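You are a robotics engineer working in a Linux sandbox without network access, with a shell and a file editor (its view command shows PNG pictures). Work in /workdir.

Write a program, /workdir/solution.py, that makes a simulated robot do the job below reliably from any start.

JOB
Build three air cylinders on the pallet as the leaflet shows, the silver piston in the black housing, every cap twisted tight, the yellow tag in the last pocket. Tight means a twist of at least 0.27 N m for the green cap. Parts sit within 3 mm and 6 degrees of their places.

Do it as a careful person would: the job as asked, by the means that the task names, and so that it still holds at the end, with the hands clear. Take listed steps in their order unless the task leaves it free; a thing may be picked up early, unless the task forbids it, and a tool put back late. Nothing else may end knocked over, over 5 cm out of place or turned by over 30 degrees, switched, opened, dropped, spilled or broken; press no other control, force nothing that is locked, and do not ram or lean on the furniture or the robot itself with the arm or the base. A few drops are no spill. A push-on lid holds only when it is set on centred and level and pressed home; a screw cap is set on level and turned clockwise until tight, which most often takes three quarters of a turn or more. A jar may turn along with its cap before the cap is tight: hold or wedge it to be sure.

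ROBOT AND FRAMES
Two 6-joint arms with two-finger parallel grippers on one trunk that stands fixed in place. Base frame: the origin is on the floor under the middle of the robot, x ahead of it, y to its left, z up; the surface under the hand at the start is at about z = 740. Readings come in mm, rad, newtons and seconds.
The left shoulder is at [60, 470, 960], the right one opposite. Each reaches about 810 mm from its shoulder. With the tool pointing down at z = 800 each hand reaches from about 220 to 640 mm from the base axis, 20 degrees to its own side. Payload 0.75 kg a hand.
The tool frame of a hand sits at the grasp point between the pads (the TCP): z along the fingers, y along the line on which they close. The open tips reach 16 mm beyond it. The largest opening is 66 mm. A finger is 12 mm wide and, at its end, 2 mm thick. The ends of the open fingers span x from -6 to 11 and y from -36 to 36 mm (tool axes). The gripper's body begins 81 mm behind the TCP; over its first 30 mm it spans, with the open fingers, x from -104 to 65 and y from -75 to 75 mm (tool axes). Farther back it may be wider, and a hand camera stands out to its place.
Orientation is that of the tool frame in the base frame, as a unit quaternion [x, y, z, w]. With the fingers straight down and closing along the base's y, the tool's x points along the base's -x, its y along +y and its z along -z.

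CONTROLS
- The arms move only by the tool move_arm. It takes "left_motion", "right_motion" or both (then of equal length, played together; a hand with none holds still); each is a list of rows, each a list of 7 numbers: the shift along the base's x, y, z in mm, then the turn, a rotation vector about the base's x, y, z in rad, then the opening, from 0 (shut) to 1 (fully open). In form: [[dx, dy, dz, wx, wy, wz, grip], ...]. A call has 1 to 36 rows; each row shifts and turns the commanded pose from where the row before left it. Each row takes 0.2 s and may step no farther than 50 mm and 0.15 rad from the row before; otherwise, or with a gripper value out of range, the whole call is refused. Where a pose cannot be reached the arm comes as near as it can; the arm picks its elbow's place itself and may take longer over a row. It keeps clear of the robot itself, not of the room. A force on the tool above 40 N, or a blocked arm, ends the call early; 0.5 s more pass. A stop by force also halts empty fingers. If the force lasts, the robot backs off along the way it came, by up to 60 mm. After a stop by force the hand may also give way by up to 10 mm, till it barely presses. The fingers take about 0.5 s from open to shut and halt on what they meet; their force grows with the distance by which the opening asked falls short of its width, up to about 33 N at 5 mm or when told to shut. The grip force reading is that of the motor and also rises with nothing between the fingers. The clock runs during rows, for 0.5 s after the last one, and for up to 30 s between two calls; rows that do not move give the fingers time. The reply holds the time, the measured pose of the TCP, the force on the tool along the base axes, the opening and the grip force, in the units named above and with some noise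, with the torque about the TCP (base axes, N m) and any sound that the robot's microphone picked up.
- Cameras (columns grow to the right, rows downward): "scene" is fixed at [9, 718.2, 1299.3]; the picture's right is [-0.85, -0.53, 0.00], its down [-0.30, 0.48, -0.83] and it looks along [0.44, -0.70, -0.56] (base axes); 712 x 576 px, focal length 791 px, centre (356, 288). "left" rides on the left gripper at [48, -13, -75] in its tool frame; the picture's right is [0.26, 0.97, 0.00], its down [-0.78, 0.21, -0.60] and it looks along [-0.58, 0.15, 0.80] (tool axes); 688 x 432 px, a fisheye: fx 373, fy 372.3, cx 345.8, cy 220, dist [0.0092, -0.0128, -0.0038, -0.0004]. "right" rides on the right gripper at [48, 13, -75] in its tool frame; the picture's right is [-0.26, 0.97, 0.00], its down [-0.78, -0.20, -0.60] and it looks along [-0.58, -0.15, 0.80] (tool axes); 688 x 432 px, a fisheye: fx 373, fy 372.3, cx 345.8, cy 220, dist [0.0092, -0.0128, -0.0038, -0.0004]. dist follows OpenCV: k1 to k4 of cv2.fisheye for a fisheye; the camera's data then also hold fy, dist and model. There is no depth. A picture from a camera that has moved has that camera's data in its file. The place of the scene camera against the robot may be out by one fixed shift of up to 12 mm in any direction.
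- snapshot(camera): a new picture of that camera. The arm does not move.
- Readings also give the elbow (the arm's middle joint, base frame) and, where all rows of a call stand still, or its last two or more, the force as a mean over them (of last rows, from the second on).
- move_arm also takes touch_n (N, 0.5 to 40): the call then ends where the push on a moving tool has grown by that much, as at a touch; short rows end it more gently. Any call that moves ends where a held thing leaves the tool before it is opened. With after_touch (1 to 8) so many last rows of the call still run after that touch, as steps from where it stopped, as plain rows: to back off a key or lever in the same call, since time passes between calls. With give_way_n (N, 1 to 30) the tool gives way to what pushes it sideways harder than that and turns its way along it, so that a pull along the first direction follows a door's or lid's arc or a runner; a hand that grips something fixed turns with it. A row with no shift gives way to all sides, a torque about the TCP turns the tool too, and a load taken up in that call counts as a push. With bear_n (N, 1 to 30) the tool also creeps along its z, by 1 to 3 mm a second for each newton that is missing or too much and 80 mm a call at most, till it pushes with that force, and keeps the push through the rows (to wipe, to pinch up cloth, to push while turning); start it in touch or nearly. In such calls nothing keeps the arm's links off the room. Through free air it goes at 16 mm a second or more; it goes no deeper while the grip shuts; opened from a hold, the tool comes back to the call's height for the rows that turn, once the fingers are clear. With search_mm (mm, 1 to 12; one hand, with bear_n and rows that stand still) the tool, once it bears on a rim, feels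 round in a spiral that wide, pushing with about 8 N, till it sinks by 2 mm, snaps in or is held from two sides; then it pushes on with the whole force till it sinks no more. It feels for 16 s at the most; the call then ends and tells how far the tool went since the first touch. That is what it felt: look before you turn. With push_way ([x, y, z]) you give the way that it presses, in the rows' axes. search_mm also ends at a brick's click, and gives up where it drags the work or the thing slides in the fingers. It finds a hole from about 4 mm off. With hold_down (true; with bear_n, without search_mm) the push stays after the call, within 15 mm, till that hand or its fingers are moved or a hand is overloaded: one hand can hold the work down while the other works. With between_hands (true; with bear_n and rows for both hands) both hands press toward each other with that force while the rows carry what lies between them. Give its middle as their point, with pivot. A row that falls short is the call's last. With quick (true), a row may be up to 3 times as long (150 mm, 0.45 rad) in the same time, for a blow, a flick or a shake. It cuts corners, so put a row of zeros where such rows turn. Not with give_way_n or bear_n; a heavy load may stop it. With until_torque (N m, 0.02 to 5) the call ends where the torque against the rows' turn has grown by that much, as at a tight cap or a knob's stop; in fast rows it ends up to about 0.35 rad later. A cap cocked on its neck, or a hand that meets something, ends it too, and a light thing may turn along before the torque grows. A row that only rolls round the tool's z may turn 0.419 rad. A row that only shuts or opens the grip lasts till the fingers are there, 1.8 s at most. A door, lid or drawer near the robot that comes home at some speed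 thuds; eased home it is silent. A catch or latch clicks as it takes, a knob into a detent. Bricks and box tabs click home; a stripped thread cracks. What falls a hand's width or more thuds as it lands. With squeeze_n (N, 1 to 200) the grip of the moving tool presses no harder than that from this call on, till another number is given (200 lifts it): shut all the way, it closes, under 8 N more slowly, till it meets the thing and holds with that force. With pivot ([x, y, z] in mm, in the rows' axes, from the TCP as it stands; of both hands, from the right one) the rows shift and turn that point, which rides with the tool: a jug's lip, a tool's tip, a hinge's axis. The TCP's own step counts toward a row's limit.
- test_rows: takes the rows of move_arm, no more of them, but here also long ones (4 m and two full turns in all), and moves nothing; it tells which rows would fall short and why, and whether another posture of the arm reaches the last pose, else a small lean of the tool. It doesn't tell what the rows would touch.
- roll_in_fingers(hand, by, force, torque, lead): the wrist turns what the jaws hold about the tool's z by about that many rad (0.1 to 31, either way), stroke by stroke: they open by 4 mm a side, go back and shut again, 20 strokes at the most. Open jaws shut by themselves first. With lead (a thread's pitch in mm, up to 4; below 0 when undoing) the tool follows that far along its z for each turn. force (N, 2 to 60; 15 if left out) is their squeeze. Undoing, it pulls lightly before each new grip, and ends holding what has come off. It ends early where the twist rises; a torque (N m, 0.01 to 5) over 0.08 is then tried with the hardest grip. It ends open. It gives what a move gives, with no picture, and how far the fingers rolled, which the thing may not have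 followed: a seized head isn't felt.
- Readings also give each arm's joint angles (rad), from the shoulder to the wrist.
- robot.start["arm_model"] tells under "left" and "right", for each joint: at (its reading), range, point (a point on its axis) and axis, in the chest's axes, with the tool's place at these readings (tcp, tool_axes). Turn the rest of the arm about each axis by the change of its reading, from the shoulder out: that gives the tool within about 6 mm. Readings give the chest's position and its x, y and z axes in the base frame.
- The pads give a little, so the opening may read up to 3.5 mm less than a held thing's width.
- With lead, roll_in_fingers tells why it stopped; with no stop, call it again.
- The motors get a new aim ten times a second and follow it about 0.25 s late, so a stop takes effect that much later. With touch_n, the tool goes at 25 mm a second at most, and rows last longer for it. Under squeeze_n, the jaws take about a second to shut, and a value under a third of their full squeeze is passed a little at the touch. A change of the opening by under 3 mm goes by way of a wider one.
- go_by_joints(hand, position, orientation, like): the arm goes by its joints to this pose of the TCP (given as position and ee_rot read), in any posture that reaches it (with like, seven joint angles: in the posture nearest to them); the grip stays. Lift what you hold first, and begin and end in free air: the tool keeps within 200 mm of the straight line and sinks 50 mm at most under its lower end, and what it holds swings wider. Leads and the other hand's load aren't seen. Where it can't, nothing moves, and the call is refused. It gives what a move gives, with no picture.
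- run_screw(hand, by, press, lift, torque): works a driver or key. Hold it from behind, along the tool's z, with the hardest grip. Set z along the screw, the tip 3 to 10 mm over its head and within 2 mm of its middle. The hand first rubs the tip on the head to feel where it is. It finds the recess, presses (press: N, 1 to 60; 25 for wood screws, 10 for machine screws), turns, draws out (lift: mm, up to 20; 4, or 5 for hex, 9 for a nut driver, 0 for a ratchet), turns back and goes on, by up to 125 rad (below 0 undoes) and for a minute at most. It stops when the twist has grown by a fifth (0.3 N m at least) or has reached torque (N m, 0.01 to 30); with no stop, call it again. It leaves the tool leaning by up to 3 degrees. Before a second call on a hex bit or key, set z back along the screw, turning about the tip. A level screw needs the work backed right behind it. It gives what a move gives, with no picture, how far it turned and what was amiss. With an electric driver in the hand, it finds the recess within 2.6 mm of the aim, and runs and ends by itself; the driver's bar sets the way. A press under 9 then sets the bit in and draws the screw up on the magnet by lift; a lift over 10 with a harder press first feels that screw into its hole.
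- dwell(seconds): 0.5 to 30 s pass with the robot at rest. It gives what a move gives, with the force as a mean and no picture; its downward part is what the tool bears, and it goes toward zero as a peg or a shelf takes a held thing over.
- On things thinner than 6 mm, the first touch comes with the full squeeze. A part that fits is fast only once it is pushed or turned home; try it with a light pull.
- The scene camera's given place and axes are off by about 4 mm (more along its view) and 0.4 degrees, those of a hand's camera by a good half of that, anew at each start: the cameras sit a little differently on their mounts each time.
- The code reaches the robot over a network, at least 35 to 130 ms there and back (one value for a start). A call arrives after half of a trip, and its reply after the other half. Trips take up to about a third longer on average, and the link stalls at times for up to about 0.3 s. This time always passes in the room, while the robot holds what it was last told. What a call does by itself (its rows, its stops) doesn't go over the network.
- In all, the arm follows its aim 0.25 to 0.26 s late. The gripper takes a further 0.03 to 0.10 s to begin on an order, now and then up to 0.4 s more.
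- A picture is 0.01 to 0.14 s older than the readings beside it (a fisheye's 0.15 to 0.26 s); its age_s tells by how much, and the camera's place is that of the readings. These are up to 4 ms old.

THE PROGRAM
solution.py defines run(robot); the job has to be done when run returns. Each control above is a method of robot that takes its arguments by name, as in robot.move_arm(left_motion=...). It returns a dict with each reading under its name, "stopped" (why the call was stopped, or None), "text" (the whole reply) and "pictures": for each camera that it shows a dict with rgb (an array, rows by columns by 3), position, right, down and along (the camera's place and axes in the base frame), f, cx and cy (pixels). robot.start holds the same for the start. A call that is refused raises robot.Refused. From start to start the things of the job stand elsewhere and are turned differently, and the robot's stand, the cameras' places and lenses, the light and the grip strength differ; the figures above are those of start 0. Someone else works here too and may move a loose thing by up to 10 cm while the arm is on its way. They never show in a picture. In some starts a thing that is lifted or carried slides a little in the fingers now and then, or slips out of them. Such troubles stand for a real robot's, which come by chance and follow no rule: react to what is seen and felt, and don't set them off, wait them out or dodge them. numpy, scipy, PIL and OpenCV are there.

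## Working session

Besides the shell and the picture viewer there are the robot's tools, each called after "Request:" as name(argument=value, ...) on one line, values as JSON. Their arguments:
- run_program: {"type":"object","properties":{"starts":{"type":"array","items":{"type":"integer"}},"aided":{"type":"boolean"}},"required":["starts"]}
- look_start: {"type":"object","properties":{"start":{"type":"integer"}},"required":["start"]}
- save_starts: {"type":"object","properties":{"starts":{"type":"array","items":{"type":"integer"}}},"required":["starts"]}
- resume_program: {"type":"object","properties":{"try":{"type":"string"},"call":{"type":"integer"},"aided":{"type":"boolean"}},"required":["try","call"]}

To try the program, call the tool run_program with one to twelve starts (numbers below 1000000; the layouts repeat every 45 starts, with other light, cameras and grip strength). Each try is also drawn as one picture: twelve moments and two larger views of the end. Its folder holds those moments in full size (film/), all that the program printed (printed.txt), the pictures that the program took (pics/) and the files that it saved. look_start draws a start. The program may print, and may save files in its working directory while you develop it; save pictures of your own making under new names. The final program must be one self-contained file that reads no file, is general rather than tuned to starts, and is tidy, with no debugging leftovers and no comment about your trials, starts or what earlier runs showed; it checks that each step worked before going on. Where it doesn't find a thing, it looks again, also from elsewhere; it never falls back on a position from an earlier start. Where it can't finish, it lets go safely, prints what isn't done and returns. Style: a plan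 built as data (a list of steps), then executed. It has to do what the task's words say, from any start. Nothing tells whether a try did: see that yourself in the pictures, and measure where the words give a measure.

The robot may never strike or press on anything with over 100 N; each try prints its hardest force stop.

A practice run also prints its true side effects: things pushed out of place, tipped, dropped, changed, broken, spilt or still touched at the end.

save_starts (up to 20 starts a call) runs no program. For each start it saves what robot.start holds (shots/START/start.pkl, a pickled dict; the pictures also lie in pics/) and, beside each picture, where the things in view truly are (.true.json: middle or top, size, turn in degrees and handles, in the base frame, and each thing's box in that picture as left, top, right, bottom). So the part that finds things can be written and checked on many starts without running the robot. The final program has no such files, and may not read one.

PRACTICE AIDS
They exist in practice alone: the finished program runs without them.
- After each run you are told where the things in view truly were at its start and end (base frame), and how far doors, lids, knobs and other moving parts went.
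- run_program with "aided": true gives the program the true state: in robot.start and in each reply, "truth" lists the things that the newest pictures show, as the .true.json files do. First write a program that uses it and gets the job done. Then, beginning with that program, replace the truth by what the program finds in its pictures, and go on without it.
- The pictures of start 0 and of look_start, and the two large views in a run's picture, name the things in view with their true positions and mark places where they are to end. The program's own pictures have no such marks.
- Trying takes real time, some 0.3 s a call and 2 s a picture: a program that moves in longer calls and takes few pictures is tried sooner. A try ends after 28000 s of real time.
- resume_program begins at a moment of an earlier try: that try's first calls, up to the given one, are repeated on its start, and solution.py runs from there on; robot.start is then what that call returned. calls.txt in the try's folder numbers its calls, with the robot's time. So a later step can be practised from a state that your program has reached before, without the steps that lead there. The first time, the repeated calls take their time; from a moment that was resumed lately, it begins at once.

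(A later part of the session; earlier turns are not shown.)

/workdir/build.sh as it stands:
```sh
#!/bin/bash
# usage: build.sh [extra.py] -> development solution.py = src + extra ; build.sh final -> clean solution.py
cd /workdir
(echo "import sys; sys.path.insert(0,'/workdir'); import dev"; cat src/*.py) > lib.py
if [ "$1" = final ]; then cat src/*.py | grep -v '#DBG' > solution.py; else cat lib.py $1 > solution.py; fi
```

```bash
cd /workdir && cat src/i_planner.py src/j_handling.py
```

```text
# ---------------------------------------------------------------------------- choosing how to move a part

LEANS, LYING_LEANS = np.arange(-20, 41, 10) * DEG, np.arange(-40, 51, 10) * DEG
STEEP_LEANS, HEADINGS = LYING_LEANS[[0, -2, -1]], np.arange(0, 360, 15) * DEG
FINE_LEANS, FINE_HEADINGS = np.arange(-25, 56, 5) * DEG, np.arange(0, 360, 5) * DEG
GAP = 9.0  # by how much the open fingers are wider than the part
DETOUR = 6.0  # the cost of setting a part down on the way
RIM = PALLET_TOP - POCKET_DEPTH + HOUSING_HEIGHT
NUDGE_HEIGHT = RIM + 3.5


def pinch_point(lean):
    """The point of the tips that meets the axis of a standing part: toward their lower corner if they lean."""
    return TIP + [3.5 * np.clip(lean / (30 * DEG), -1, 1), 0, 0]


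def tool_at(point, heading, lean):
    axes = tool_axes(heading, lean)
    return pose(point - axes @ pinch_point(lean), axes)


def lowest_tip(tool):
    return carry(tool, FINGER_BODY[:4])[:, 2].min()


@dataclass
class Grasp:
    """A pose of a hand round a part. Its cost is at least that of the arm's posture, and more for want of room."""
    bench: Bench
    blocks: np.ndarray
    arm: Arm
    tool: np.ndarray
    width: float
    entry: float = 0.0  # how far the tips come down beside the part
    extra: float = 0.0

    @property
    def lean(self):
        return heading_and_lean(self.tool)[1]

    def least(self):
        strain = self.arm.strain(self.tool)
        if strain > 25:
            return np.inf
        failures = sum(self.resembles(other) for other in self.bench.failures)
        return strain + self.extra + (self.lean / (28 * DEG)) ** 2 + 4 * failures

    def resembles(self, other):
        twist = twist_between(self.tool, other.tool)
        return other.arm is self.arm and norm(twist[:3]) < 25 and norm(twist[3:]) < 25 * DEG

    def drift(self):
        """Where the hand is, as seen from this pose, when the tips pass the part's top on their way down."""
        return self.arm.hover(self.tool, self.entry)[:3, 3] - self.tool[:3, 3]

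    @property
    def opening(self):
        return min(self.width + GAP + 2 * abs(self.drift @ self.tool[:3, 1]), MAX_OPENING)

    def cost(self):
        tools = [self.tool, shifted(self.tool, self.drift)] if self.entry else [self.tool]
        room = min(self.bench.clearance(self.arm, tool, self.opening, self.blocks) for tool in tools)
        return self.least + (max(7 - room, 0) / 2) ** 2 + 30 * max(0.5 - room, 0) if room > -4 else np.inf


@dataclass
class Move:
    """A part is taken, and put into its pocket or, if there is a spot, down on the table."""
    pick: Grasp = None
    put: Grasp = None
    spot: np.ndarray = None
    extra: float = 0.0

    @property
    def least(self):
        return self.pick.least + self.put.least + self.extra if self.pick else np.inf

    @property
    def cost(self):
        return self.pick.cost + self.put.cost + self.extra if self.pick else np.inf


def cheapest(options):
    best = Move()
    for option in sorted(options, key=lambda option: option.least):
        if option.least >= best.cost:
            break
        if option.cost < best.cost:
            best = option
    return best


def possible(grasps):
    """Those of the grasps that can be made, the easiest first."""
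    return sorted((grasp for grasp in grasps if grasp.least < np.inf and grasp.cost < np.inf), key=lambda grasp: grasp.cost)


class Planner:
    """Finds the easiest next move on a part's way to its pocket."""

    def __init__(self, bench, part, pocket):
        self.bench, self.part, self.pocket, self.kind = bench, part, pocket, part.kind
        self.blocks = bench.blocks(but=[part, pocket] if part.level > PALLET_TOP else [part])
        foot = bench.pocket(pocket) + UP * (self.kind.seat + self.kind.drop)
        self.in_pocket = self.standing_grasps(foot, 0, bench.blocks(but=[part, pocket]))

    def standing_grasps(self, foot, entry, blocks, leans=LEANS, headings=HEADINGS):
        """For each arm and lean, the grasps at all headings."""
        point = foot + UP * (self.kind.height - self.kind.grip_depth)
        return [[Grasp(self.bench, blocks, arm, tool_at(point, heading, lean), self.kind.width, entry)
                 for heading in headings] for arm in self.bench.arms for lean in leans]

    def lying_grasps(self, frame, level, leans, grips):
        """The grasps on the lying part, with the tips down on what it lies on."""
        along = np.arctan2(frame[1, 2], frame[0, 2])
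        for (height, width, askew), heading, lean in itertools.product(grips, (along, along + np.pi), leans):
            axes = tool_axes(heading + askew, lean)
            tool = pose(carry(frame, UP * height) - axes @ TIP, axes)
            tool = shifted(tool, axes[:, 2] * (lowest_tip(tool) - level - 0.5) / np.cos(lean))
            for arm in self.bench.arms:
                yield Grasp(self.bench, self.blocks, arm, tool, width, 2 * self.kind.radius)

    @staticmethod
    def pairings(picks, puts, turns=range(len(HEADINGS))):
        """The picks and puts by the same arm at the same lean, their headings one of these steps apart."""
        return [Move(pick, put_row[(k + step) % len(put_row)]) for pick_row, put_row in zip(picks, puts)
                for k, pick in enumerate(pick_row) if pick.least < np.inf for step in turns]

    @staticmethod
    def from_present_posture(picks):
        """The picks, each dearer by how far the hand has to turn for it."""
        return [replace(pick, extra=min(1.0, norm(pick.tool[:3, :3] - pick.arm.read[:3, :3]).max() / (30 * DEG)))
                for pick in picks]

    def spots(self):
        """Free spots on the table, each with the grasps there and the cost of going on from it."""
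        spots = self.bench.free_spots(self.part)
        tables = [self.standing_grasps(spot, self.kind.grip_depth, self.blocks) for spot in spots]
        return sorted(((spot, table, DETOUR + cheapest(self.pairings(table, self.in_pocket)).cost)
                       for spot, table in zip(spots, tables)), key=lambda row: row[2])

    def next_move(self, detours=True):
        if not self.part.upright:
            return self.move_lying() if detours else Move()
        picks = self.standing_grasps(self.part.frame[:3, 3], self.kind.grip_depth, self.blocks)
        picks = [self.from_present_posture(row) for row in picks]
        turns = range(len(HEADINGS))
        if self.kind is CAP:
            first = round((self.bench.gaps(self.pocket) - yaw_of(self.part.frame)) / HEADINGS[1])
            turns = range(first, first + len(HEADINGS), len(HEADINGS) // 3)
        moves = [cheapest(self.pairings(picks, self.in_pocket, turns))]
        if detours and moves[0].cost > DETOUR + 3 and self.kind is not CYLINDER:
            moves += [replace(cheapest(self.pairings(picks, table)), spot=spot, extra=onward)
                      for spot, table, onward in self.spots]
            if cheapest(moves).cost > DETOUR + 10:
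                picks = sum(self.standing_grasps(self.part.frame[:3, 3], self.kind.grip_depth, self.blocks,
                                                 FINE_LEANS, FINE_HEADINGS), [])
                for pick in possible(self.from_present_posture(picks))[:4]:
                    moves += [move for move, _ in self.set_downs(pick, pick.lean, 0)]
        return cheapest(moves)

    def set_downs(self, pick, lean, extra, count=5):
        """The moves that set the part down at the best spots with this lean, each with the part's frame there."""
        held = inverse(pick.tool) @ self.part.frame
        for (spot, _, onward), heading in itertools.product(self.spots[:count], HEADINGS[::2]):
            frame = self.kind.resting(tool_axes(heading, lean) @ held[:3, :3], spot, TABLE)
            put = Grasp(self.bench, self.blocks, pick.arm, frame @ inverse(held), pick.width)
            if lowest_tip(put.tool) > TABLE - 1:
                yield Move(pick, put, spot, onward + extra), frame

    def crosswise(self, before):
        """The easiest grasp, low round the part on its housing, that closes across this earlier one."""
        foot = np.r_[self.bench.pocket(self.pocket)[:2], NUDGE_HEIGHT + self.kind.grip_depth - self.kind.height]
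        grasps = sum(self.standing_grasps(foot, 0, self.blocks), [])
        return cheapest(replace(grasp, extra=12 * (grasp.tool[:3, 1] @ before.tool[:3, 1]) ** 2) for grasp in grasps)

    def way_out(self, load):
        """The easiest move that sets down the part, which this load holds, as it now sits in the fingers."""
        self.part.frame = load.frame
        pick = Grasp(self.bench, self.blocks, load.arm, load.arm.tool, load.width)
        leans = [pick.lean] + [lean for lean in FINE_LEANS if abs(lean - pick.lean) < self.kind.rights_itself]
        moves = [move for lean in leans for move, _ in self.set_downs(pick, lean, (lean - pick.lean) ** 2 * 20)]
        return min(moves, key=lambda move: move.put.cost + min(move.extra, 50), default=Move())

    def tilt_at(self, lean, pick, frame):
        """How far from upright the part, taken in this frame by this pick, is once the hand has that lean."""
        return self.kind.off_upright(tool_axes(0, lean) @ pick.tool[:3, :3].T @ frame[:3, :3])

    def steep_pick(self, frame):
        """The easiest grasp from which the hand can stand the part up if it lies like this on the table."""
        return cheapest(grasp for grasp in self.lying_grasps(frame, TABLE, STEEP_LEANS, self.kind.lying_grips[:1])
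                        if min(self.tilt_at(lean, grasp, frame) for lean in STEEP_LEANS) < self.kind.rights_itself)

    def move_lying(self):
        """Stands the part up or, where there is no room to take it steeply enough, lays it down elsewhere."""
        kind = self.kind
        picks = possible(self.from_present_posture(
            self.lying_grasps(self.part.frame, self.part.level, LYING_LEANS, kind.lying_grips)))
        moves = []
        for pick, lean in itertools.product(picks, LYING_LEANS):
            tilt = self.tilt_at(lean, pick, self.part.frame)
            if tilt < kind.rights_itself and pick.width == kind.width:
                moves += [move for move, _ in self.set_downs(pick, lean, (tilt / (15 * DEG)) ** 2)]
        for pick in picks[:3]:
            if cheapest(moves).cost > pick.cost + 3 * DETOUR + 4:
                by_its_ends = abs(pick.tool[:3, 1] @ self.part.frame[:3, 2]) > 0.7
                for move, frame in self.set_downs(pick, 0 if by_its_ends else pick.lean, DETOUR + 5, None):
                    if move.put.cost < np.inf:
                        moves.append(replace(move, extra=move.extra + self.steep_pick(frame).cost))
        return cheapest(moves)


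# ---------------------------------------------------------------------------- handling a part

# Where a part is tried, from the middle of its place as that is seen.
SEARCH = [np.zeros(3)] * 2 + [1.1 * rot_z(k * 144 * DEG)[:, 0] for k in range(5)]


def backed_off(tool, distance=30.0):
    """The pose drawn back along the fingers by this distance at least, and till they are above all parts."""
    return tool @ pose([0, 0, -max(distance, (LOOKOUT_HEIGHT - lowest_tip(tool)) / -tool[2, 2])])


def with_marks(view, frame):
    """A cap's frame, turned so that its x points at one of its marks."""
    yaw, clear = turn_of_marks(view, frame, 15, CAP_HEIGHT, 4)
    dev.log('  marks %.0f %.2f' % (yaw / DEG, clear))  #DBG
    return frame @ pose([0, 0, 0], rot_z(yaw - yaw_of(frame))) if clear > 0.3 else frame


def without(view, kind, frame):
    """The view with what this part covers marked as hidden."""
    view = copy.copy(view)
    view.hide(carry(frame, np.concatenate([ring(radius, height) for radius, height in kind.profile])), 4)
    return view


@dataclass
class Load:
    """A part in a hand, with its frame in the tool's."""
    arm: Arm
    part: Part
    held: np.ndarray
    width: float

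    @property
    def frame(self):
        return self.arm.tool @ self.held

    def upright_at(self, foot, tool, yaw=None):
        """The pose, turned much like this one, at which the part stands upright with its foot there."""
        axes = turn(np.cross(tool[:3, :3] @ self.held[:3, 2], UP)) @ tool[:3, :3]
        if yaw is not None:
            axes = rot_z(wrap(yaw - yaw_of(axes @ self.held[:3, :3]), THIRD)) @ axes
        return pose(foot - axes @ self.held[:3, 3], axes)

    @property
    def is_held(self):
        return self.width - 3.5 < self.arm.opening < self.width + 2

    def feel(self):
        if not self.is_held:
            raise Setback(f"the {self.arm.name} hand does not hold the {self.part.kind.name}")

    def see(self, view):
        """Corrects where the part sits in the fingers."""
        self.feel()
        kind, frame = self.part.kind, self.frame
        dev.keep('held', view, kind=kind.name, frame=frame)  #DBG
        score, fit = locate(view, kind, frame, 5, 0.2 if kind.drop else 1.0, 0.025)
        dev.log('  held', kind.name, '%.2f' % score, fit.matched, fit.shown, twist_between(self.held, inverse(self.arm.tool) @ fit.frame) * [1, 1, 1, 57, 57, 57], (inverse(self.arm.tool) @ fit.frame)[:3, 3])  #DBG
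        self.held = inverse(self.arm.tool) @ (with_marks(view, fit.frame) if kind is CAP else fit.frame)


class Handler:
    """Takes parts up, sets them down and puts them into their places."""

    def __init__(self, bench):
        self.bench = bench
        self.load = None

    def sight(self, view, part):
        """Finds the part in a close view, near where it is thought to be. Returns whether it is there."""
        kind, places = part.kind, [part.middle]
        dev.keep('sight', view, kind=kind.name, frame=part.frame, level=part.level)  #DBG
        if kind is SPRING:
            places = likely_places([view], kind, part.level, norm(MAP - part.middle[:2]) < 18, 2)
        score, frame = max((best_frame([view], kind, kind.postures(place, part.level), 4 if kind is SPRING else 13)
                            for place in places), key=lambda result: result[0], default=(0, None))
        dev.log(' sight', kind.name, '%.2f' % score, frame is not None and (kind.middle(frame), kind.middle(frame) - part.middle, round(tilt_of(frame) / DEG)), dev.near(part.middle))  #DBG
        if score > kind.least_score:
            part.frame, part.score = frame, max(part.score, score)
            return self.refine(view, part, 2.0)
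        return False

    @staticmethod
    def refine(view, part, doubt):
        if part.kind is CYLINDER:
            fit = locate_capped(view, part.frame, 2 * doubt)
        else:
            fit = refit(view, part.kind, part.frame, doubt, 0.2 if part.kind.drop else doubt,
                        0.003 if part.upright else 0.04, (6, 4, 3, 2.5))
        dev.log('  refine', fit.matched, fit.shown, twist_between(part.frame, fit.frame) * [1, 1, 1, 57, 57, 57], part.kind.middle(fit.frame))  #DBG
        part.frame = with_marks(view, fit.frame) if part.kind is CAP else fit.frame
        return fit.share > 0.35

    def approach(self, planner):
        """Brings a hand over the part and looks, till what it sees bears a move out. None if it finds no such move."""
        move, part = planner.next_move(), planner.part
        for attempt in range(4):
            if move.pick:
                arm, lookout = move.pick.arm, backed_off(move.pick.tool)
                dev.log(dev.n(), 'plan', part.kind.name, '%.1f' % move.cost, move.pick.arm.name, np.array(heading_and_lean(move.pick.tool) + heading_and_lean(move.put.tool)) / DEG, move.spot)  #DBG
            else:
                arm, lookout = self.bench.overheads(part.middle)[attempt]
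                dev.log(dev.n(), 'no plan', part.kind.name)  #DBG
            arm.want_opening(MAX_OPENING)
            self.bench.travel(arm, lookout)
            if not self.sight(self.bench.look(arm), part):
                self.bench.failures += [move.pick] if move.pick else []
                return None
            move = planner.next_move()
            if move.pick and move.pick.arm is arm and norm(twist_between(lookout, move.pick.tool)[3:]) < 18 * DEG:
                return move
        return None

    def pick(self, part, grasp):
        """Takes the part and lifts it a little. Returns whether the fingers have found it."""
        arm, seen = grasp.arm, part.middle
        arm.want_opening(grasp.opening)
        arm.move(arm.hover(grasp.tool, grasp.entry + 8), step=15, rest=1)
        if not self.refine(self.bench.look(arm), part, 1.0):
            self.bench.failures.append(grasp)
            raise Setback(f"the {part.kind.name} is no longer under the hand")
        point = pinch_point(grasp.lean)
        target = carry(grasp.tool, point) + part.middle - seen
        arm.line_up(point, target, 0.7)
        path = arm.sink(point, target[2] - 3.5 * (not part.upright))
        arm.drive(arm.course(path), path[-1])
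        arm.relax()
        dev.log(dev.n(), ' pick error', carry(arm.tool, point) - target, 'opening %.1f' % arm.opening)  #DBG
        if part.upright and abs(carry(arm.tool, point) - target)[2] > (1.3 if part.kind is CAP else 2.5):
            arm.line_up(point, target, 1.0, by=ELBOW, tries=4)
            arm.relax()
            dev.log(dev.n(), ' pick error', carry(arm.tool, point) - target)  #DBG
        arm.set_opening(0)
        held = inverse(arm.tool) @ part.frame
        held[1, 3] -= part.kind.middle(held)[1]
        dev.log(dev.n(), ' shut %.1f' % arm.opening, held[:3, 3])  #DBG
        self.load = Load(arm, part, held, grasp.width)
        if not self.load.is_held:
            self.bench.failures.append(grasp)
            self.let_go(arm, grasp.opening)
            return False
        self.bench.loose.remove(part)
        arm.move(shifted(arm.tool, 14 * UP), step=5, trust=0)
        return True

    def let_go(self, arm, opening):
        """Opens the fingers and draws them back to where the camera sees the part."""
        self.load = None
        arm.relax()
        arm.set_opening(opening)
        tool = arm.tool
        arm.move(shifted(tool, 16 * UP), step=6)
        arm.move(backed_off(tool, 35))
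        arm.set_opening(MAX_OPENING)

    def set_down(self, put, spot):
        load, kind = self.load, self.load.part.kind
        self.bench.travel(load.arm, backed_off(put.tool))
        load.see(self.bench.look(load.arm))
        axes = put.tool[:3, :3] @ load.held[:3, :3]
        tool = kind.resting(axes, spot, TABLE) @ inverse(load.held)
        load.arm.move(shifted(tool, 8 * UP), step=15)
        load.arm.move(shifted(tool, -3 * UP), step=3, trust=0)
        dev.log(dev.n(), ' set down', twist_between(tool, load.arm.tool)[:3], 'tilt %.0f' % (tilt_of(load.frame) / DEG), load.arm.force)  #DBG
        stands = kind.off_upright(axes) < 45 * DEG
        load.part.frame = kind.resting(rot_z(yaw_of(axes)) if stands else axes, spot, TABLE)
        load.part.level = TABLE
        self.bench.loose.append(load.part)
        self.let_go(load.arm, min(2 * kind.radius + GAP + 4, MAX_OPENING))

    def insert(self, put, pocket):
        """Lowers the load into its place and lets go; where it sticks, tries again round about."""
        load, arm, kind = self.load, self.load.arm, self.load.part.kind
        yaw = self.bench.gaps(pocket) if kind is CAP else None
        mouth = self.bench.pocket(pocket) + UP * kind.mouth
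        for attempt, aside in enumerate(SEARCH):
            lookout = load.upright_at(mouth, put.tool, yaw) @ pose([-10 - 8 * (kind is CAP), 0, -42])
            if attempt:
                arm.move(shifted(arm.tool, 12 * UP), lookout, step=10, rest=1)
                self.bench.calibration.loosen_pallet(1.5, 0.7 * DEG)
            else:
                self.bench.travel(arm, lookout)
            view = self.bench.look(arm)
            bare = without(view, kind, load.frame)
            mouth = self.bench.see_pocket(bare, pocket) + UP * kind.mouth
            view.camera = bare.camera
            load.see(view)
            aside = aside + dev.offset(kind, pocket)  #DBG
            if self.push_in(load.upright_at(mouth + aside, put.tool, yaw), mouth + aside):
                return self.let_go(arm, put.opening)
        self.bench.failures.append(put)
        raise Setback(f"the {kind.name} does not go in")

    def nudge(self, grasp, part, pocket):
        """Shuts the fingers loosely about the housing's axis, so that a part which has stuck there is centred and falls in."""
        arm, point = grasp.arm, pinch_point(grasp.lean)
        self.bench.travel(arm, backed_off(grasp.tool, 40))
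        view = self.bench.look(arm)
        view.hide(carry(part.frame, np.r_[ring(10, 0), ring(12, part.kind.height)]))
        target = np.r_[self.bench.see_pocket(view, pocket)[:2], NUDGE_HEIGHT]
        arm.want_opening(2 * RADIUS)
        arm.move(arm.hover(shifted(grasp.tool, target - carry(grasp.tool, point)), part.kind.height + 4), step=15)
        arm.line_up(point, target, 0.5)
        path = arm.sink(point, target[2])
        arm.drive(arm.course(path), path[-1])
        arm.relax()
        arm.set_opening(grasp.width + 0.7)
        dev.log(dev.n(), ' nudged', carry(arm.tool, point) - target, arm.opening, arm.name, np.array(heading_and_lean(grasp.tool)) / DEG)  #DBG
        self.let_go(arm, 2 * RADIUS)

    def push_in(self, tool, mouth):
        """Takes the load's foot to the mouth and down from there. Returns whether it may be let go.

        A piston or spring that catches on the edge of the bore slides in once it is free, and a cap is seated later.
        """
        load, arm, kind, foot = self.load, self.load.arm, self.load.part.kind, self.load.held[:3, 3]
        arm.move(arm.hover(tool, 8), step=10)
        lined = arm.line_up(foot, mouth + 0.8 * UP, 0.4)
        dev.log('  lined', lined, (lambda q: arm.place_of(q, foot) - mouth)(arm.sink(foot, mouth[2])[-1]))  #DBG
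        path = arm.sink(foot, mouth[2] - (2.5 if kind is CAP else 4), step=3)
        arm.drive(arm.course(path), path[-1], trust=0)
        dev.log('  sunk', load.frame[:3, 3] - mouth, arm.force, 'lean %.0f' % (heading_and_lean(tool)[1] / DEG))  #DBG
        load.feel()
        depth = mouth[2] - load.frame[2, 3]
        if kind.drop and depth > 2.5:
            rim = mouth[2] - kind.mouth + RIM - PALLET_TOP
            arm.move(shifted(arm.tool, -UP * np.clip(lowest_tip(arm.tool) - rim - 1.5, 0, 9 - depth)), step=2.5, trust=0)
        if kind.mouth:
            return True
        if depth < POCKET_DEPTH - 0.5:
            arm.move(shifted(arm.tool, mouth - load.frame[:3, 3] - UP * (POCKET_DEPTH + 2.5)), step=2.5, trust=0)
        dev.log(dev.n(), ' pushed', kind.name, load.frame[:3, 3] - mouth, arm.force)  #DBG
        return mouth[2] - load.frame[2, 3] > 2.4
```

```bash
cd /workdir && cat src/k_twist.py src/l_job.py; cat dev.py; cat lg.sh
```

```text
# ---------------------------------------------------------------------------- tightening a cap

MEETING = np.array([340.0, 50.0, 900.0])  # where one hand holds a cylinder's foot for the other, y to its own side
SIDE_HEADING, SIDE_GRIP, SIDE_GRIP_HEIGHT = 97 * DEG, np.array([TIP[0], 0.0, 11.0]), 6.0
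RIM_GRIP_DEPTH, CENTRING_HEIGHT, CARRYING_HEIGHT = 2.5, 20.5, 18.0
RUB_RADIUS, TWIST_STEP, TWIST_STEPS, RAMP_STEPS = 4.0, 4 * DEG, 33, 11
# Torques in N m: what the wrist takes to turn a free cap at the most, and how much more it takes
# once the cap draws down, once it is tight and at its stop.
FREE_TORQUE, RAMP_TORQUE, TIGHT_TORQUE, STOP_TORQUE = 0.18, 0.09, 0.3, 0.42


class Twister:
    """Tightens the cap of a lifted cylinder: the other hand holds the housing, which would turn along in its pocket."""

    def __init__(self, handler, pocket, housing):
        self.handler, self.bench, self.load = handler, handler.bench, handler.load
        self.pocket, self.housing = pocket, housing
        self.arm, self.helper = self.load.arm, self.load.arm.other
        self.proud = np.clip(self.load.part.frame[2, 3] - self.load.part.level, 0, PROUD)
        self.hold = self.carrying = None
        self.tightening = 0  # in how many steps the torque has grown before a stop; a sudden stop counts as one

    def present(self):
        """Holds the cylinder out in the middle, with the fingers closing crosswise to the helper's."""
        foot = MEETING * [1, self.arm.side, 1]
        axes = tool_axes(self.arm.side * (SIDE_HEADING - np.pi / 2), heading_and_lean(self.arm.tool)[1])
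        self.carrying = self.load.upright_at(foot, pose(foot, axes))
        self.bench.travel(self.arm, self.carrying)

    def hold_housing(self, attempt):
        helper, axes = self.helper, tool_axes(self.arm.side * SIDE_HEADING, np.pi / 2)
        frame = shifted(self.load.frame, -self.proud * UP)

        def tool(back):
            return pose(carry(frame, UP * SIDE_GRIP_HEIGHT) - axes @ (SIDE_GRIP + [0, 0, back]), axes)

        self.load.feel()
        helper.set_opening(62)
        if not attempt:
            self.bench.travel(helper, tool(80), rest=0, alone=False)
        for back, doubt, reaches in ((50 + 15 * attempt, 5, (28, 22, 15, 10, 6, 4, 3)), (25, 1.5, (8, 5, 3, 2.5))):
            helper.move(tool(back), step=10, rest=1)
            view = self.bench.look(helper)
            dev.keep('side', view, kind=self.housing.name, frame=frame)  #DBG
            fit = refit(view, self.housing, frame, doubt, doubt, 0.015, reaches)
            dev.log(dev.n(), ' side', fit.matched, fit.shown, twist_between(frame, fit.frame) * [1, 1, 1, 57, 57, 57])  #DBG
            if fit.share < 0.4:
                raise Setback(f"the {helper.name} hand does not make out the housing")
            frame = fit.frame
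        helper.move(tool(0), step=7)
        target = carry(tool(0), SIDE_GRIP)
        helper.line_up(SIDE_GRIP, target, 1.2, by=ELBOW, tries=4)
        helper.relax()
        dev.log(dev.n(), ' side error', carry(helper.tool, SIDE_GRIP) - target, 'proud %.1f' % self.proud)  #DBG
        helper.set_opening(0)
        hold = Load(helper, self.load.part, inverse(helper.tool) @ shifted(self.load.frame, -self.proud * UP),
                    self.load.width)
        hold.feel()
        self.hold = self.handler.load = hold

    def see_cap(self):
        """The frame of a cylinder whose cap is where the hand sees the cap."""
        view = self.bench.look(self.arm)
        dev.keep('cap', view, kind='cylinder', frame=self.hold.frame)  #DBG
        fit = locate_capped(view, self.hold.frame, 8)
        if fit.share < 0.4:
            raise Setback("the cap is not to be seen")
        return fit.frame

    def take_anew(self, axes, target_at, tolerance):
        """Lets go of the cylinder that the helper holds, and pinches it by these axes at a point that goes by its cap."""
        arm, point = self.arm, pinch_point(heading_and_lean(axes)[1])
        arm.relax()
        arm.set_opening(52)
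        self.hold.feel()
        above = carry(self.hold.frame, UP * (CYLINDER_HEIGHT + PROUD + 7))
        arm.move(shifted(arm.tool, UP * max(above[2] - lowest_tip(arm.tool), 0)), step=5)
        arm.move(pose(above + 2 * UP - axes @ point, axes), rest=1)
        cap = self.see_cap()
        arm.move(pose(target_at(cap) - axes @ point, axes), step=4)
        for _ in range(4):
            arm.line_up(point, target_at(cap), 0.7 * tolerance, by=ELBOW, tries=5)
            arm.relax()
            cap = self.see_cap()
            dev.log(dev.n(), ' regrip error', carry(arm.tool, point) - target_at(cap))  #DBG
            if (abs(carry(arm.tool, point) - target_at(cap)) < [1.5 * tolerance, 1.5 * tolerance, tolerance]).all():
                break
        arm.set_opening(0)
        self.load.held = inverse(arm.tool) @ cap
        self.load.held[1, 3] -= carry(inverse(arm.tool), target_at(cap))[1]
        dev.log(dev.n(), ' shut %.1f' % arm.opening)  #DBG
        self.load.feel()

    def along_axis(self, heading):
        return turn(np.cross(UP, self.hold.frame[:3, 2])) @ tool_axes(heading, 0)

    def take_both(self, axes, height):
        """Pinches cap and housing together. They are equally wide, so the flat pads centre one on the other."""
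        self.take_anew(axes, lambda cap: np.r_[cap[:2, 3], self.hold.frame[2, 3] + height], 1.5)

    def twist(self, press):
        """Presses on the cap, rubs it round into its seat and turns it clockwise. Returns whether it has come to a stop."""
        arm, torques = self.arm, []
        pressed = shifted(arm.tool, -press * UP)
        arm.move(pressed, step=2, trust=0)
        if not self.tightening:
            rub = [shifted(pressed, RUB_RADIUS * rot_z(k * 45 * DEG)[:, 0] - UP * k / 8) for k in range(12)]
            arm.move(*rub, shifted(pressed, -2 * UP), step=3, trust=0)
            dev.log(dev.n(), ' rubbed', twist_between(pressed, arm.tool)[:3], arm.force); dev.peek(arm); dev.log('  peek', dev.theta(self.hold.frame[:3, 3] + 20 * UP))  #DBG
        for step in range(TWIST_STEPS + RAMP_STEPS):
            arm.send([arm.command @ pose(TIP, rot_z(TWIST_STEP)) @ pose(-TIP)])
            torques.append(-arm.moment @ arm.read[:3, 2])
            rise = np.array(torques) - min(np.median(torques[:6]), FREE_TORQUE)
            if rise[-1] > STOP_TORQUE or np.sum(rise[-7:] > TIGHT_TORQUE) >= 3:
                last = rise[-RAMP_STEPS:]
                self.tightening += max(1, np.sum((last > RAMP_TORQUE) & (last < TIGHT_TORQUE)))
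                dev.log(dev.n(), ' TWIST', *['%.0f' % (100 * t) for t in torques], 'ramp', self.tightening, dev.sound())  #DBG
                return True
            if step >= TWIST_STEPS and rise[-3:].mean() < RAMP_TORQUE:
                break
        dev.log(dev.n(), ' TWIST no stop', *['%.0f' % (100 * t) for t in torques])  #DBG
        return False

    def turn_home(self, attempt):
        """Twists the cap to its stop. One that has not taken twice is centred on the housing first."""
        if attempt > 1 and not self.tightening:
            for swing in (np.pi / 2, np.pi):
                self.take_both(self.along_axis(self.arm.side * (SIDE_HEADING - swing)), CENTRING_HEIGHT)
        depth = RIM_GRIP_DEPTH - 0.3 * self.tightening
        self.take_anew(self.along_axis(self.arm.bearing(self.hold.frame[:3, 3]) + 60 * DEG),
                       lambda cap: carry(cap, UP * (CYLINDER_HEIGHT - depth)), 0.8)
        if not self.twist(press=3 + attempt):
            raise Setback("the cap turns but does not take")
        if self.tightening < 3:
            raise Setback("the cap has stopped without growing tighter first")
        self.bench.tight.add(self.pocket)

    def hand_back(self):
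        """Takes the cylinder back from the helper. The hand that is then empty withdraws."""
        try:
            if self.hold:
                persist(lambda attempt: self.take_both(self.carrying[:3, :3], CARRYING_HEIGHT), 4)
                self.handler.load = self.load
        finally:
            empty = self.handler.load.arm.other
            empty.relax()
            empty.set_opening(62)
            empty.move(empty.tool @ pose([0, 0, -80]), step=10)
            self.bench.park(empty)

    def tighten(self):
        self.present()
        try:
            persist(self.hold_housing, 3)
            persist(self.turn_home, 6)
        finally:
            self.hand_back()


# ---------------------------------------------------------------------------- the job

@dataclass(frozen=True)
class Step:
    action: str
    kind: Kind
    pocket: str

    def __str__(self):
        return f"{self.action} the {self.kind.name} ({self.pocket} pocket)"


CYLINDERS = {"back left": (RED_HOUSING, BLACK_PISTON, SPRING),
             "back right": (BLACK_HOUSING, SILVER_PISTON, SPRING),
             "front right": (SILVER_HOUSING, BLACK_PISTON, SPRING)}
PLAN = ([Step("fit", kinds[layer], pocket) for layer in range(3) for pocket, kinds in CYLINDERS.items()]
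        + [step for pocket in CYLINDERS for step in (Step("fit", CAP, pocket), Step("tighten", CYLINDER, pocket))]
        + [Step("fit", TAG, "front left")])
TRIES, NUDGES = 8, 4


class Builder:
    """Carries out the steps of the plan and checks each."""

    def __init__(self, robot):
        self.bench = Bench(robot, [step.kind for step in PLAN if step.action == "fit"])
        self.handler = Handler(self.bench)

    def choose(self, kind, pocket):
        """The planner for that loose part of this kind which is the easiest to fit, or is already over the pocket."""
        planners = [Planner(self.bench, part, pocket) for part in self.bench.loose if part.kind is kind]
        return min(planners, key=lambda planner: (planner.part.level <= PALLET_TOP, planner.next_move(detours=False).cost),
                   default=None)

    def fetch(self, kind, pocket):
        """Takes a part of this kind into a hand that can put it into the pocket. Returns the grasp for that."""
        planner = self.choose(kind, pocket)
        for _ in range(5):
            move = planner and self.handler.approach(planner)
            if not (move and self.handler.pick(planner.part, move.pick)):
                self.bench.look_again(kind, planner and planner.part)
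                raise Setback(f"no {kind.name} could be taken where one had been seen")
            if move.spot is None:
                return move.put
            self.handler.set_down(move.put, move.spot)
            planner = Planner(self.bench, planner.part, pocket)
        raise Setback(f"the {kind.name} does not come within reach")

    def put_in(self, kind, pocket, put):
        """Puts the held part into its place, and looks whether it sits there. One that should fall in is helped along."""
        bench = self.bench
        self.handler.insert(put, pocket)
        part = Part(kind, pose(bench.pocket(pocket) + kind.mouth * UP), PALLET_TOP + kind.mouth)
        nudges = NUDGES if kind.drop else 0
        while not bench.inspect(put.arm, kind, pocket):
            dev.log('RESULT', False, dev.near(bench.pocket(pocket) + 10 * UP, 45))  #DBG
            if not nudges:
                bench.loose.append(part)
                raise Setback(f"the {kind.name} does not sit in its place")
            put, nudges = Planner(bench, part, pocket).crosswise(put), nudges - 1
            self.handler.nudge(put, part, pocket)
        dev.log('RESULT', True, dev.near(bench.pocket(pocket) + 10 * UP, 45))  #DBG
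        bench.wanted.remove(kind)
        bench.filled[pocket].append(kind)

    def fit(self, kind, pocket):
        self.put_in(kind, pocket, self.fetch(kind, pocket))

    def tighten(self, kind, pocket):
        """Lifts the cylinder out, tightens its cap between both hands and puts it back."""
        bench = self.bench
        if bench.filled[pocket]:
            bench.filled[pocket] = []
            bench.wanted.append(kind)
            bench.loose.append(Part(kind, pose(bench.pocket(pocket) + kind.seat * UP), PALLET_TOP + kind.seat))
        put = self.fetch(kind, pocket)
        if pocket not in bench.tight:
            Twister(self.handler, pocket, CYLINDERS[pocket][0]).tighten()
        self.put_in(kind, pocket, put)

    def recover(self, pocket):
        """Sets down what is still held, or looks where it has fallen."""
        bench, load = self.bench, self.handler.load
        if load and load.is_held:
            move = Planner(bench, load.part, pocket).way_out(load)
            if move.put is None:
                raise Setback(f"there is no room to set the {load.part.kind.name} down")
            self.handler.set_down(move.put, move.spot)
        elif load:
            self.handler.load = None
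            bench.travel(load.arm, load.arm.raised(load.arm.tool, TRAVEL_HEIGHT))
            bench.look_again(load.part.kind, None)

    def carry_out(self, step):
        """Tries the step till it has worked, a few times at the most. Returns whether it has."""
        dev.log('=====', step, dev.clock())  #DBG
        for attempt in range(TRIES + 1):
            try:
                self.recover(step.pocket)
                if attempt < TRIES:
                    getattr(self, step.action)(step.kind, step.pocket)
                    return True
            except Setback as reason:
                print(f"{step}: {reason}")
                dev.log(dev.n(), 'SETBACK', reason)  #DBG
        return False


def run(robot):
    robot = dev.start(robot)  #DBG
    builder, left = Builder(robot), list(PLAN)
    try:
        persist(builder.bench.survey, 3)
        while left and builder.carry_out(left[0]):
            left.pop(0)
        for arm in builder.bench.arms:
            builder.bench.park(arm)
    except (Setback, robot.Refused) as reason:
        print(reason)
    for step in left:
        print("not done:", step)
    dev.log('GAVE UP' if left else 'done', dev.clock())  #DBG
"""development harness: records calls, can fast-forward through a recorded try"""
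import pickle, glob, os, sys, time, numpy as np, cv2
np.set_printoptions(precision=2,suppress=True,linewidth=200)
_log=None
def log(*a):
    global _log
    if _log is None: _log=open('log.txt','w')
    print(*a,file=_log,flush=True)
def pack(r):
    r=dict(r); r.pop('text',None) if not r.get('stopped') else None
    if r.get('pictures'): r['pictures']={k:{**p,'rgb':cv2.imencode('.png',np.asarray(p['rgb']))[1]} for k,p in r['pictures'].items()}
    return r
def unpack(r):
    r=dict(r); r.setdefault('text','')
    if r.get('pictures'): r['pictures']={k:{**p,'rgb':cv2.imdecode(p['rgb'],1)} for k,p in r['pictures'].items()}
    return r
def records(run):
    out=[]; f=open(f'/workdir/runs/{run}/rec.pkl','rb')
    while True:
        try: out.append(pickle.load(f))
        except Exception: return out
class End(BaseException): pass
class Rec:
    class Refused(Exception): pass
    def __init__(s,robot,replay=None,save=True):
        s.spent={}; s.robot=robot; s.n=0; s.f=open('rec.pkl','wb') if save else None; s.old=[]
        if robot is not None: s.Refused=robot.Refused
        if replay: s.old=records(replay[0])[:replay[1]+1]; s.start=unpack(s.old[0][2])
        else: s.start=robot.start
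        s.last=s.start; s.truth=s.start.get('truth'); s.put('start',{},s.start)
    def put(s,n,k,r):
        if s.f: pickle.dump((n,k,pack(r)),s.f); s.f.flush()
    def __getattr__(s,name):
        def call(**k):
            s.n+=1
            if s.n<len(s.old):
                if s.old[s.n][0]!=name: log('REPLAY MISMATCH',s.n,name,s.old[s.n][0]); raise End()
                r=unpack(s.old[s.n][2]); k=s.old[s.n][1]
            elif s.robot is None: raise End()
            else:
                t0=time.time(); r=getattr(s.robot,name)(**k); s.spent[name]=s.spent.get(name,0)+time.time()-t0
            s.put(name,k,r); s.truth=r.get('truth',s.truth)
            if 'time' in r: s.last=r
            return r
        return call
def ticket(tag):
    """a different small number for each try that runs with this tag"""
    os.makedirs('/workdir/tickets',exist_ok=True)
    for i in range(1000):
        try: os.close(os.open(f'/workdir/tickets/{tag}_{i}',os.O_CREAT|os.O_EXCL)); return i
        except FileExistsError: pass
STEPS,LAG=24,0.075
R=None; T0=time.time()
def start(robot):
    global R,T0
    T0=time.time(); rp=None
    if os.path.exists('/workdir/replay.txt'): a=open('/workdir/replay.txt').read().split(); rp=(a[0],int(a[1]))
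    R=Rec(robot,rp); return R
def n(): return R.n
def clock(): return 'call %d sim %.0f real %.0f'%(R.n,R.last['time'],time.time()-T0)
def sound():
    t=R.last.get('text',''); return [l for l in t.split('\n') if 'sound' in l.lower() or 'heard' in l.lower()] or ''
def near(p,r=25):
    return ' | '.join('%s %s y%s t%s'%(t['name'],[int(x) for x in t['centre']],t.get('yaw'),t.get('tilt')) for t in (R.truth or []) if np.linalg.norm(np.subtract(t['centre'],p))<r and 'holder' not in t['name'])
PEEK=True
def peek(arm):
    if PEEK: R.snapshot(camera=arm.name)
def keep(tag,view,**k):
    """saves a view with its context for offline work"""
    import copy
    v=copy.copy(view); d={a:getattr(v,a) for a in('camera','focal','centre','dist')}; d['rgb']=cv2.imencode('.png',v.rgb)[1]; d['free']=np.packbits(v.free)
    d['tool']=v.camera@np.linalg.inv(v.arm.mount); d['arm']=v.arm.name
    with open('kept.pkl','ab') as f: pickle.dump((tag,R.n,d,k,R.truth),f)

VAR=None
def variant(name):
    global VAR
    if VAR is None:
        import json; tag,table=json.load(open('/workdir/variants.json')); VAR=table[ticket(tag)%len(table)]; log('VARIANT',VAR)
    return VAR.get(name,0)
def theta(p):
    T=[t for t in (R.truth or []) if np.linalg.norm(np.subtract(t['centre'],p))<45]; h=[t for t in T if 'housing' in t['name']]; c=[t for t in T if 'green' in t['name']]
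    if not(h and c): return 'unseen'
    h,c=h[0],c[0]; return 'THETA %.0f dz %.0f tilt %s %s housing yaw %s'%((h['yaw']+60-c['yaw']+30)%120-30,c['centre'][2]-h['centre'][2],h['tilt'],c['tilt'],h['yaw'])
DONE=set(); RNG=np.random.default_rng()
def offset(kind,pocket):
    """a deliberate error at the first try of each piston and spring"""
    if not(kind.drop and variant('offset')) or (kind.name,pocket) in DONE: return 0
    DONE.add((kind.name,pocket)); size=RNG.choice(variant('offset')); a=RNG.uniform(0,2*np.pi); log('OFFSET',kind.name,pocket,size,'%.0f'%np.degrees(a))
    return size*np.array([np.cos(a),np.sin(a),0])
#!/bin/bash
# lg.sh run pattern [lines]: the log from the first line that matches
awk -v p="$2" '$0~p{f=1} f' runs/$1/log.txt | sed -e 's/array(//g; s/np.float64//g; s/  */ /g; s/\[ /[/g; s/ \]/]/g; s/bronze //g' | cut -c1-${W:-170} | head -${3:-1000}
```

```bash
cd /workdir && echo '["r38",[{"offset":[2.5,3.0]},{},{}]]' > variants.json && ./build.sh && ls replay.txt 2>/dev/null; python -c "import ast;ast.parse(open('solution.py').read())" && df -h /workdir | tail -1 && du -sh runs
```

```text
/dev/vda        252G  8.3G   73G  11% /
6.4G	runs
```

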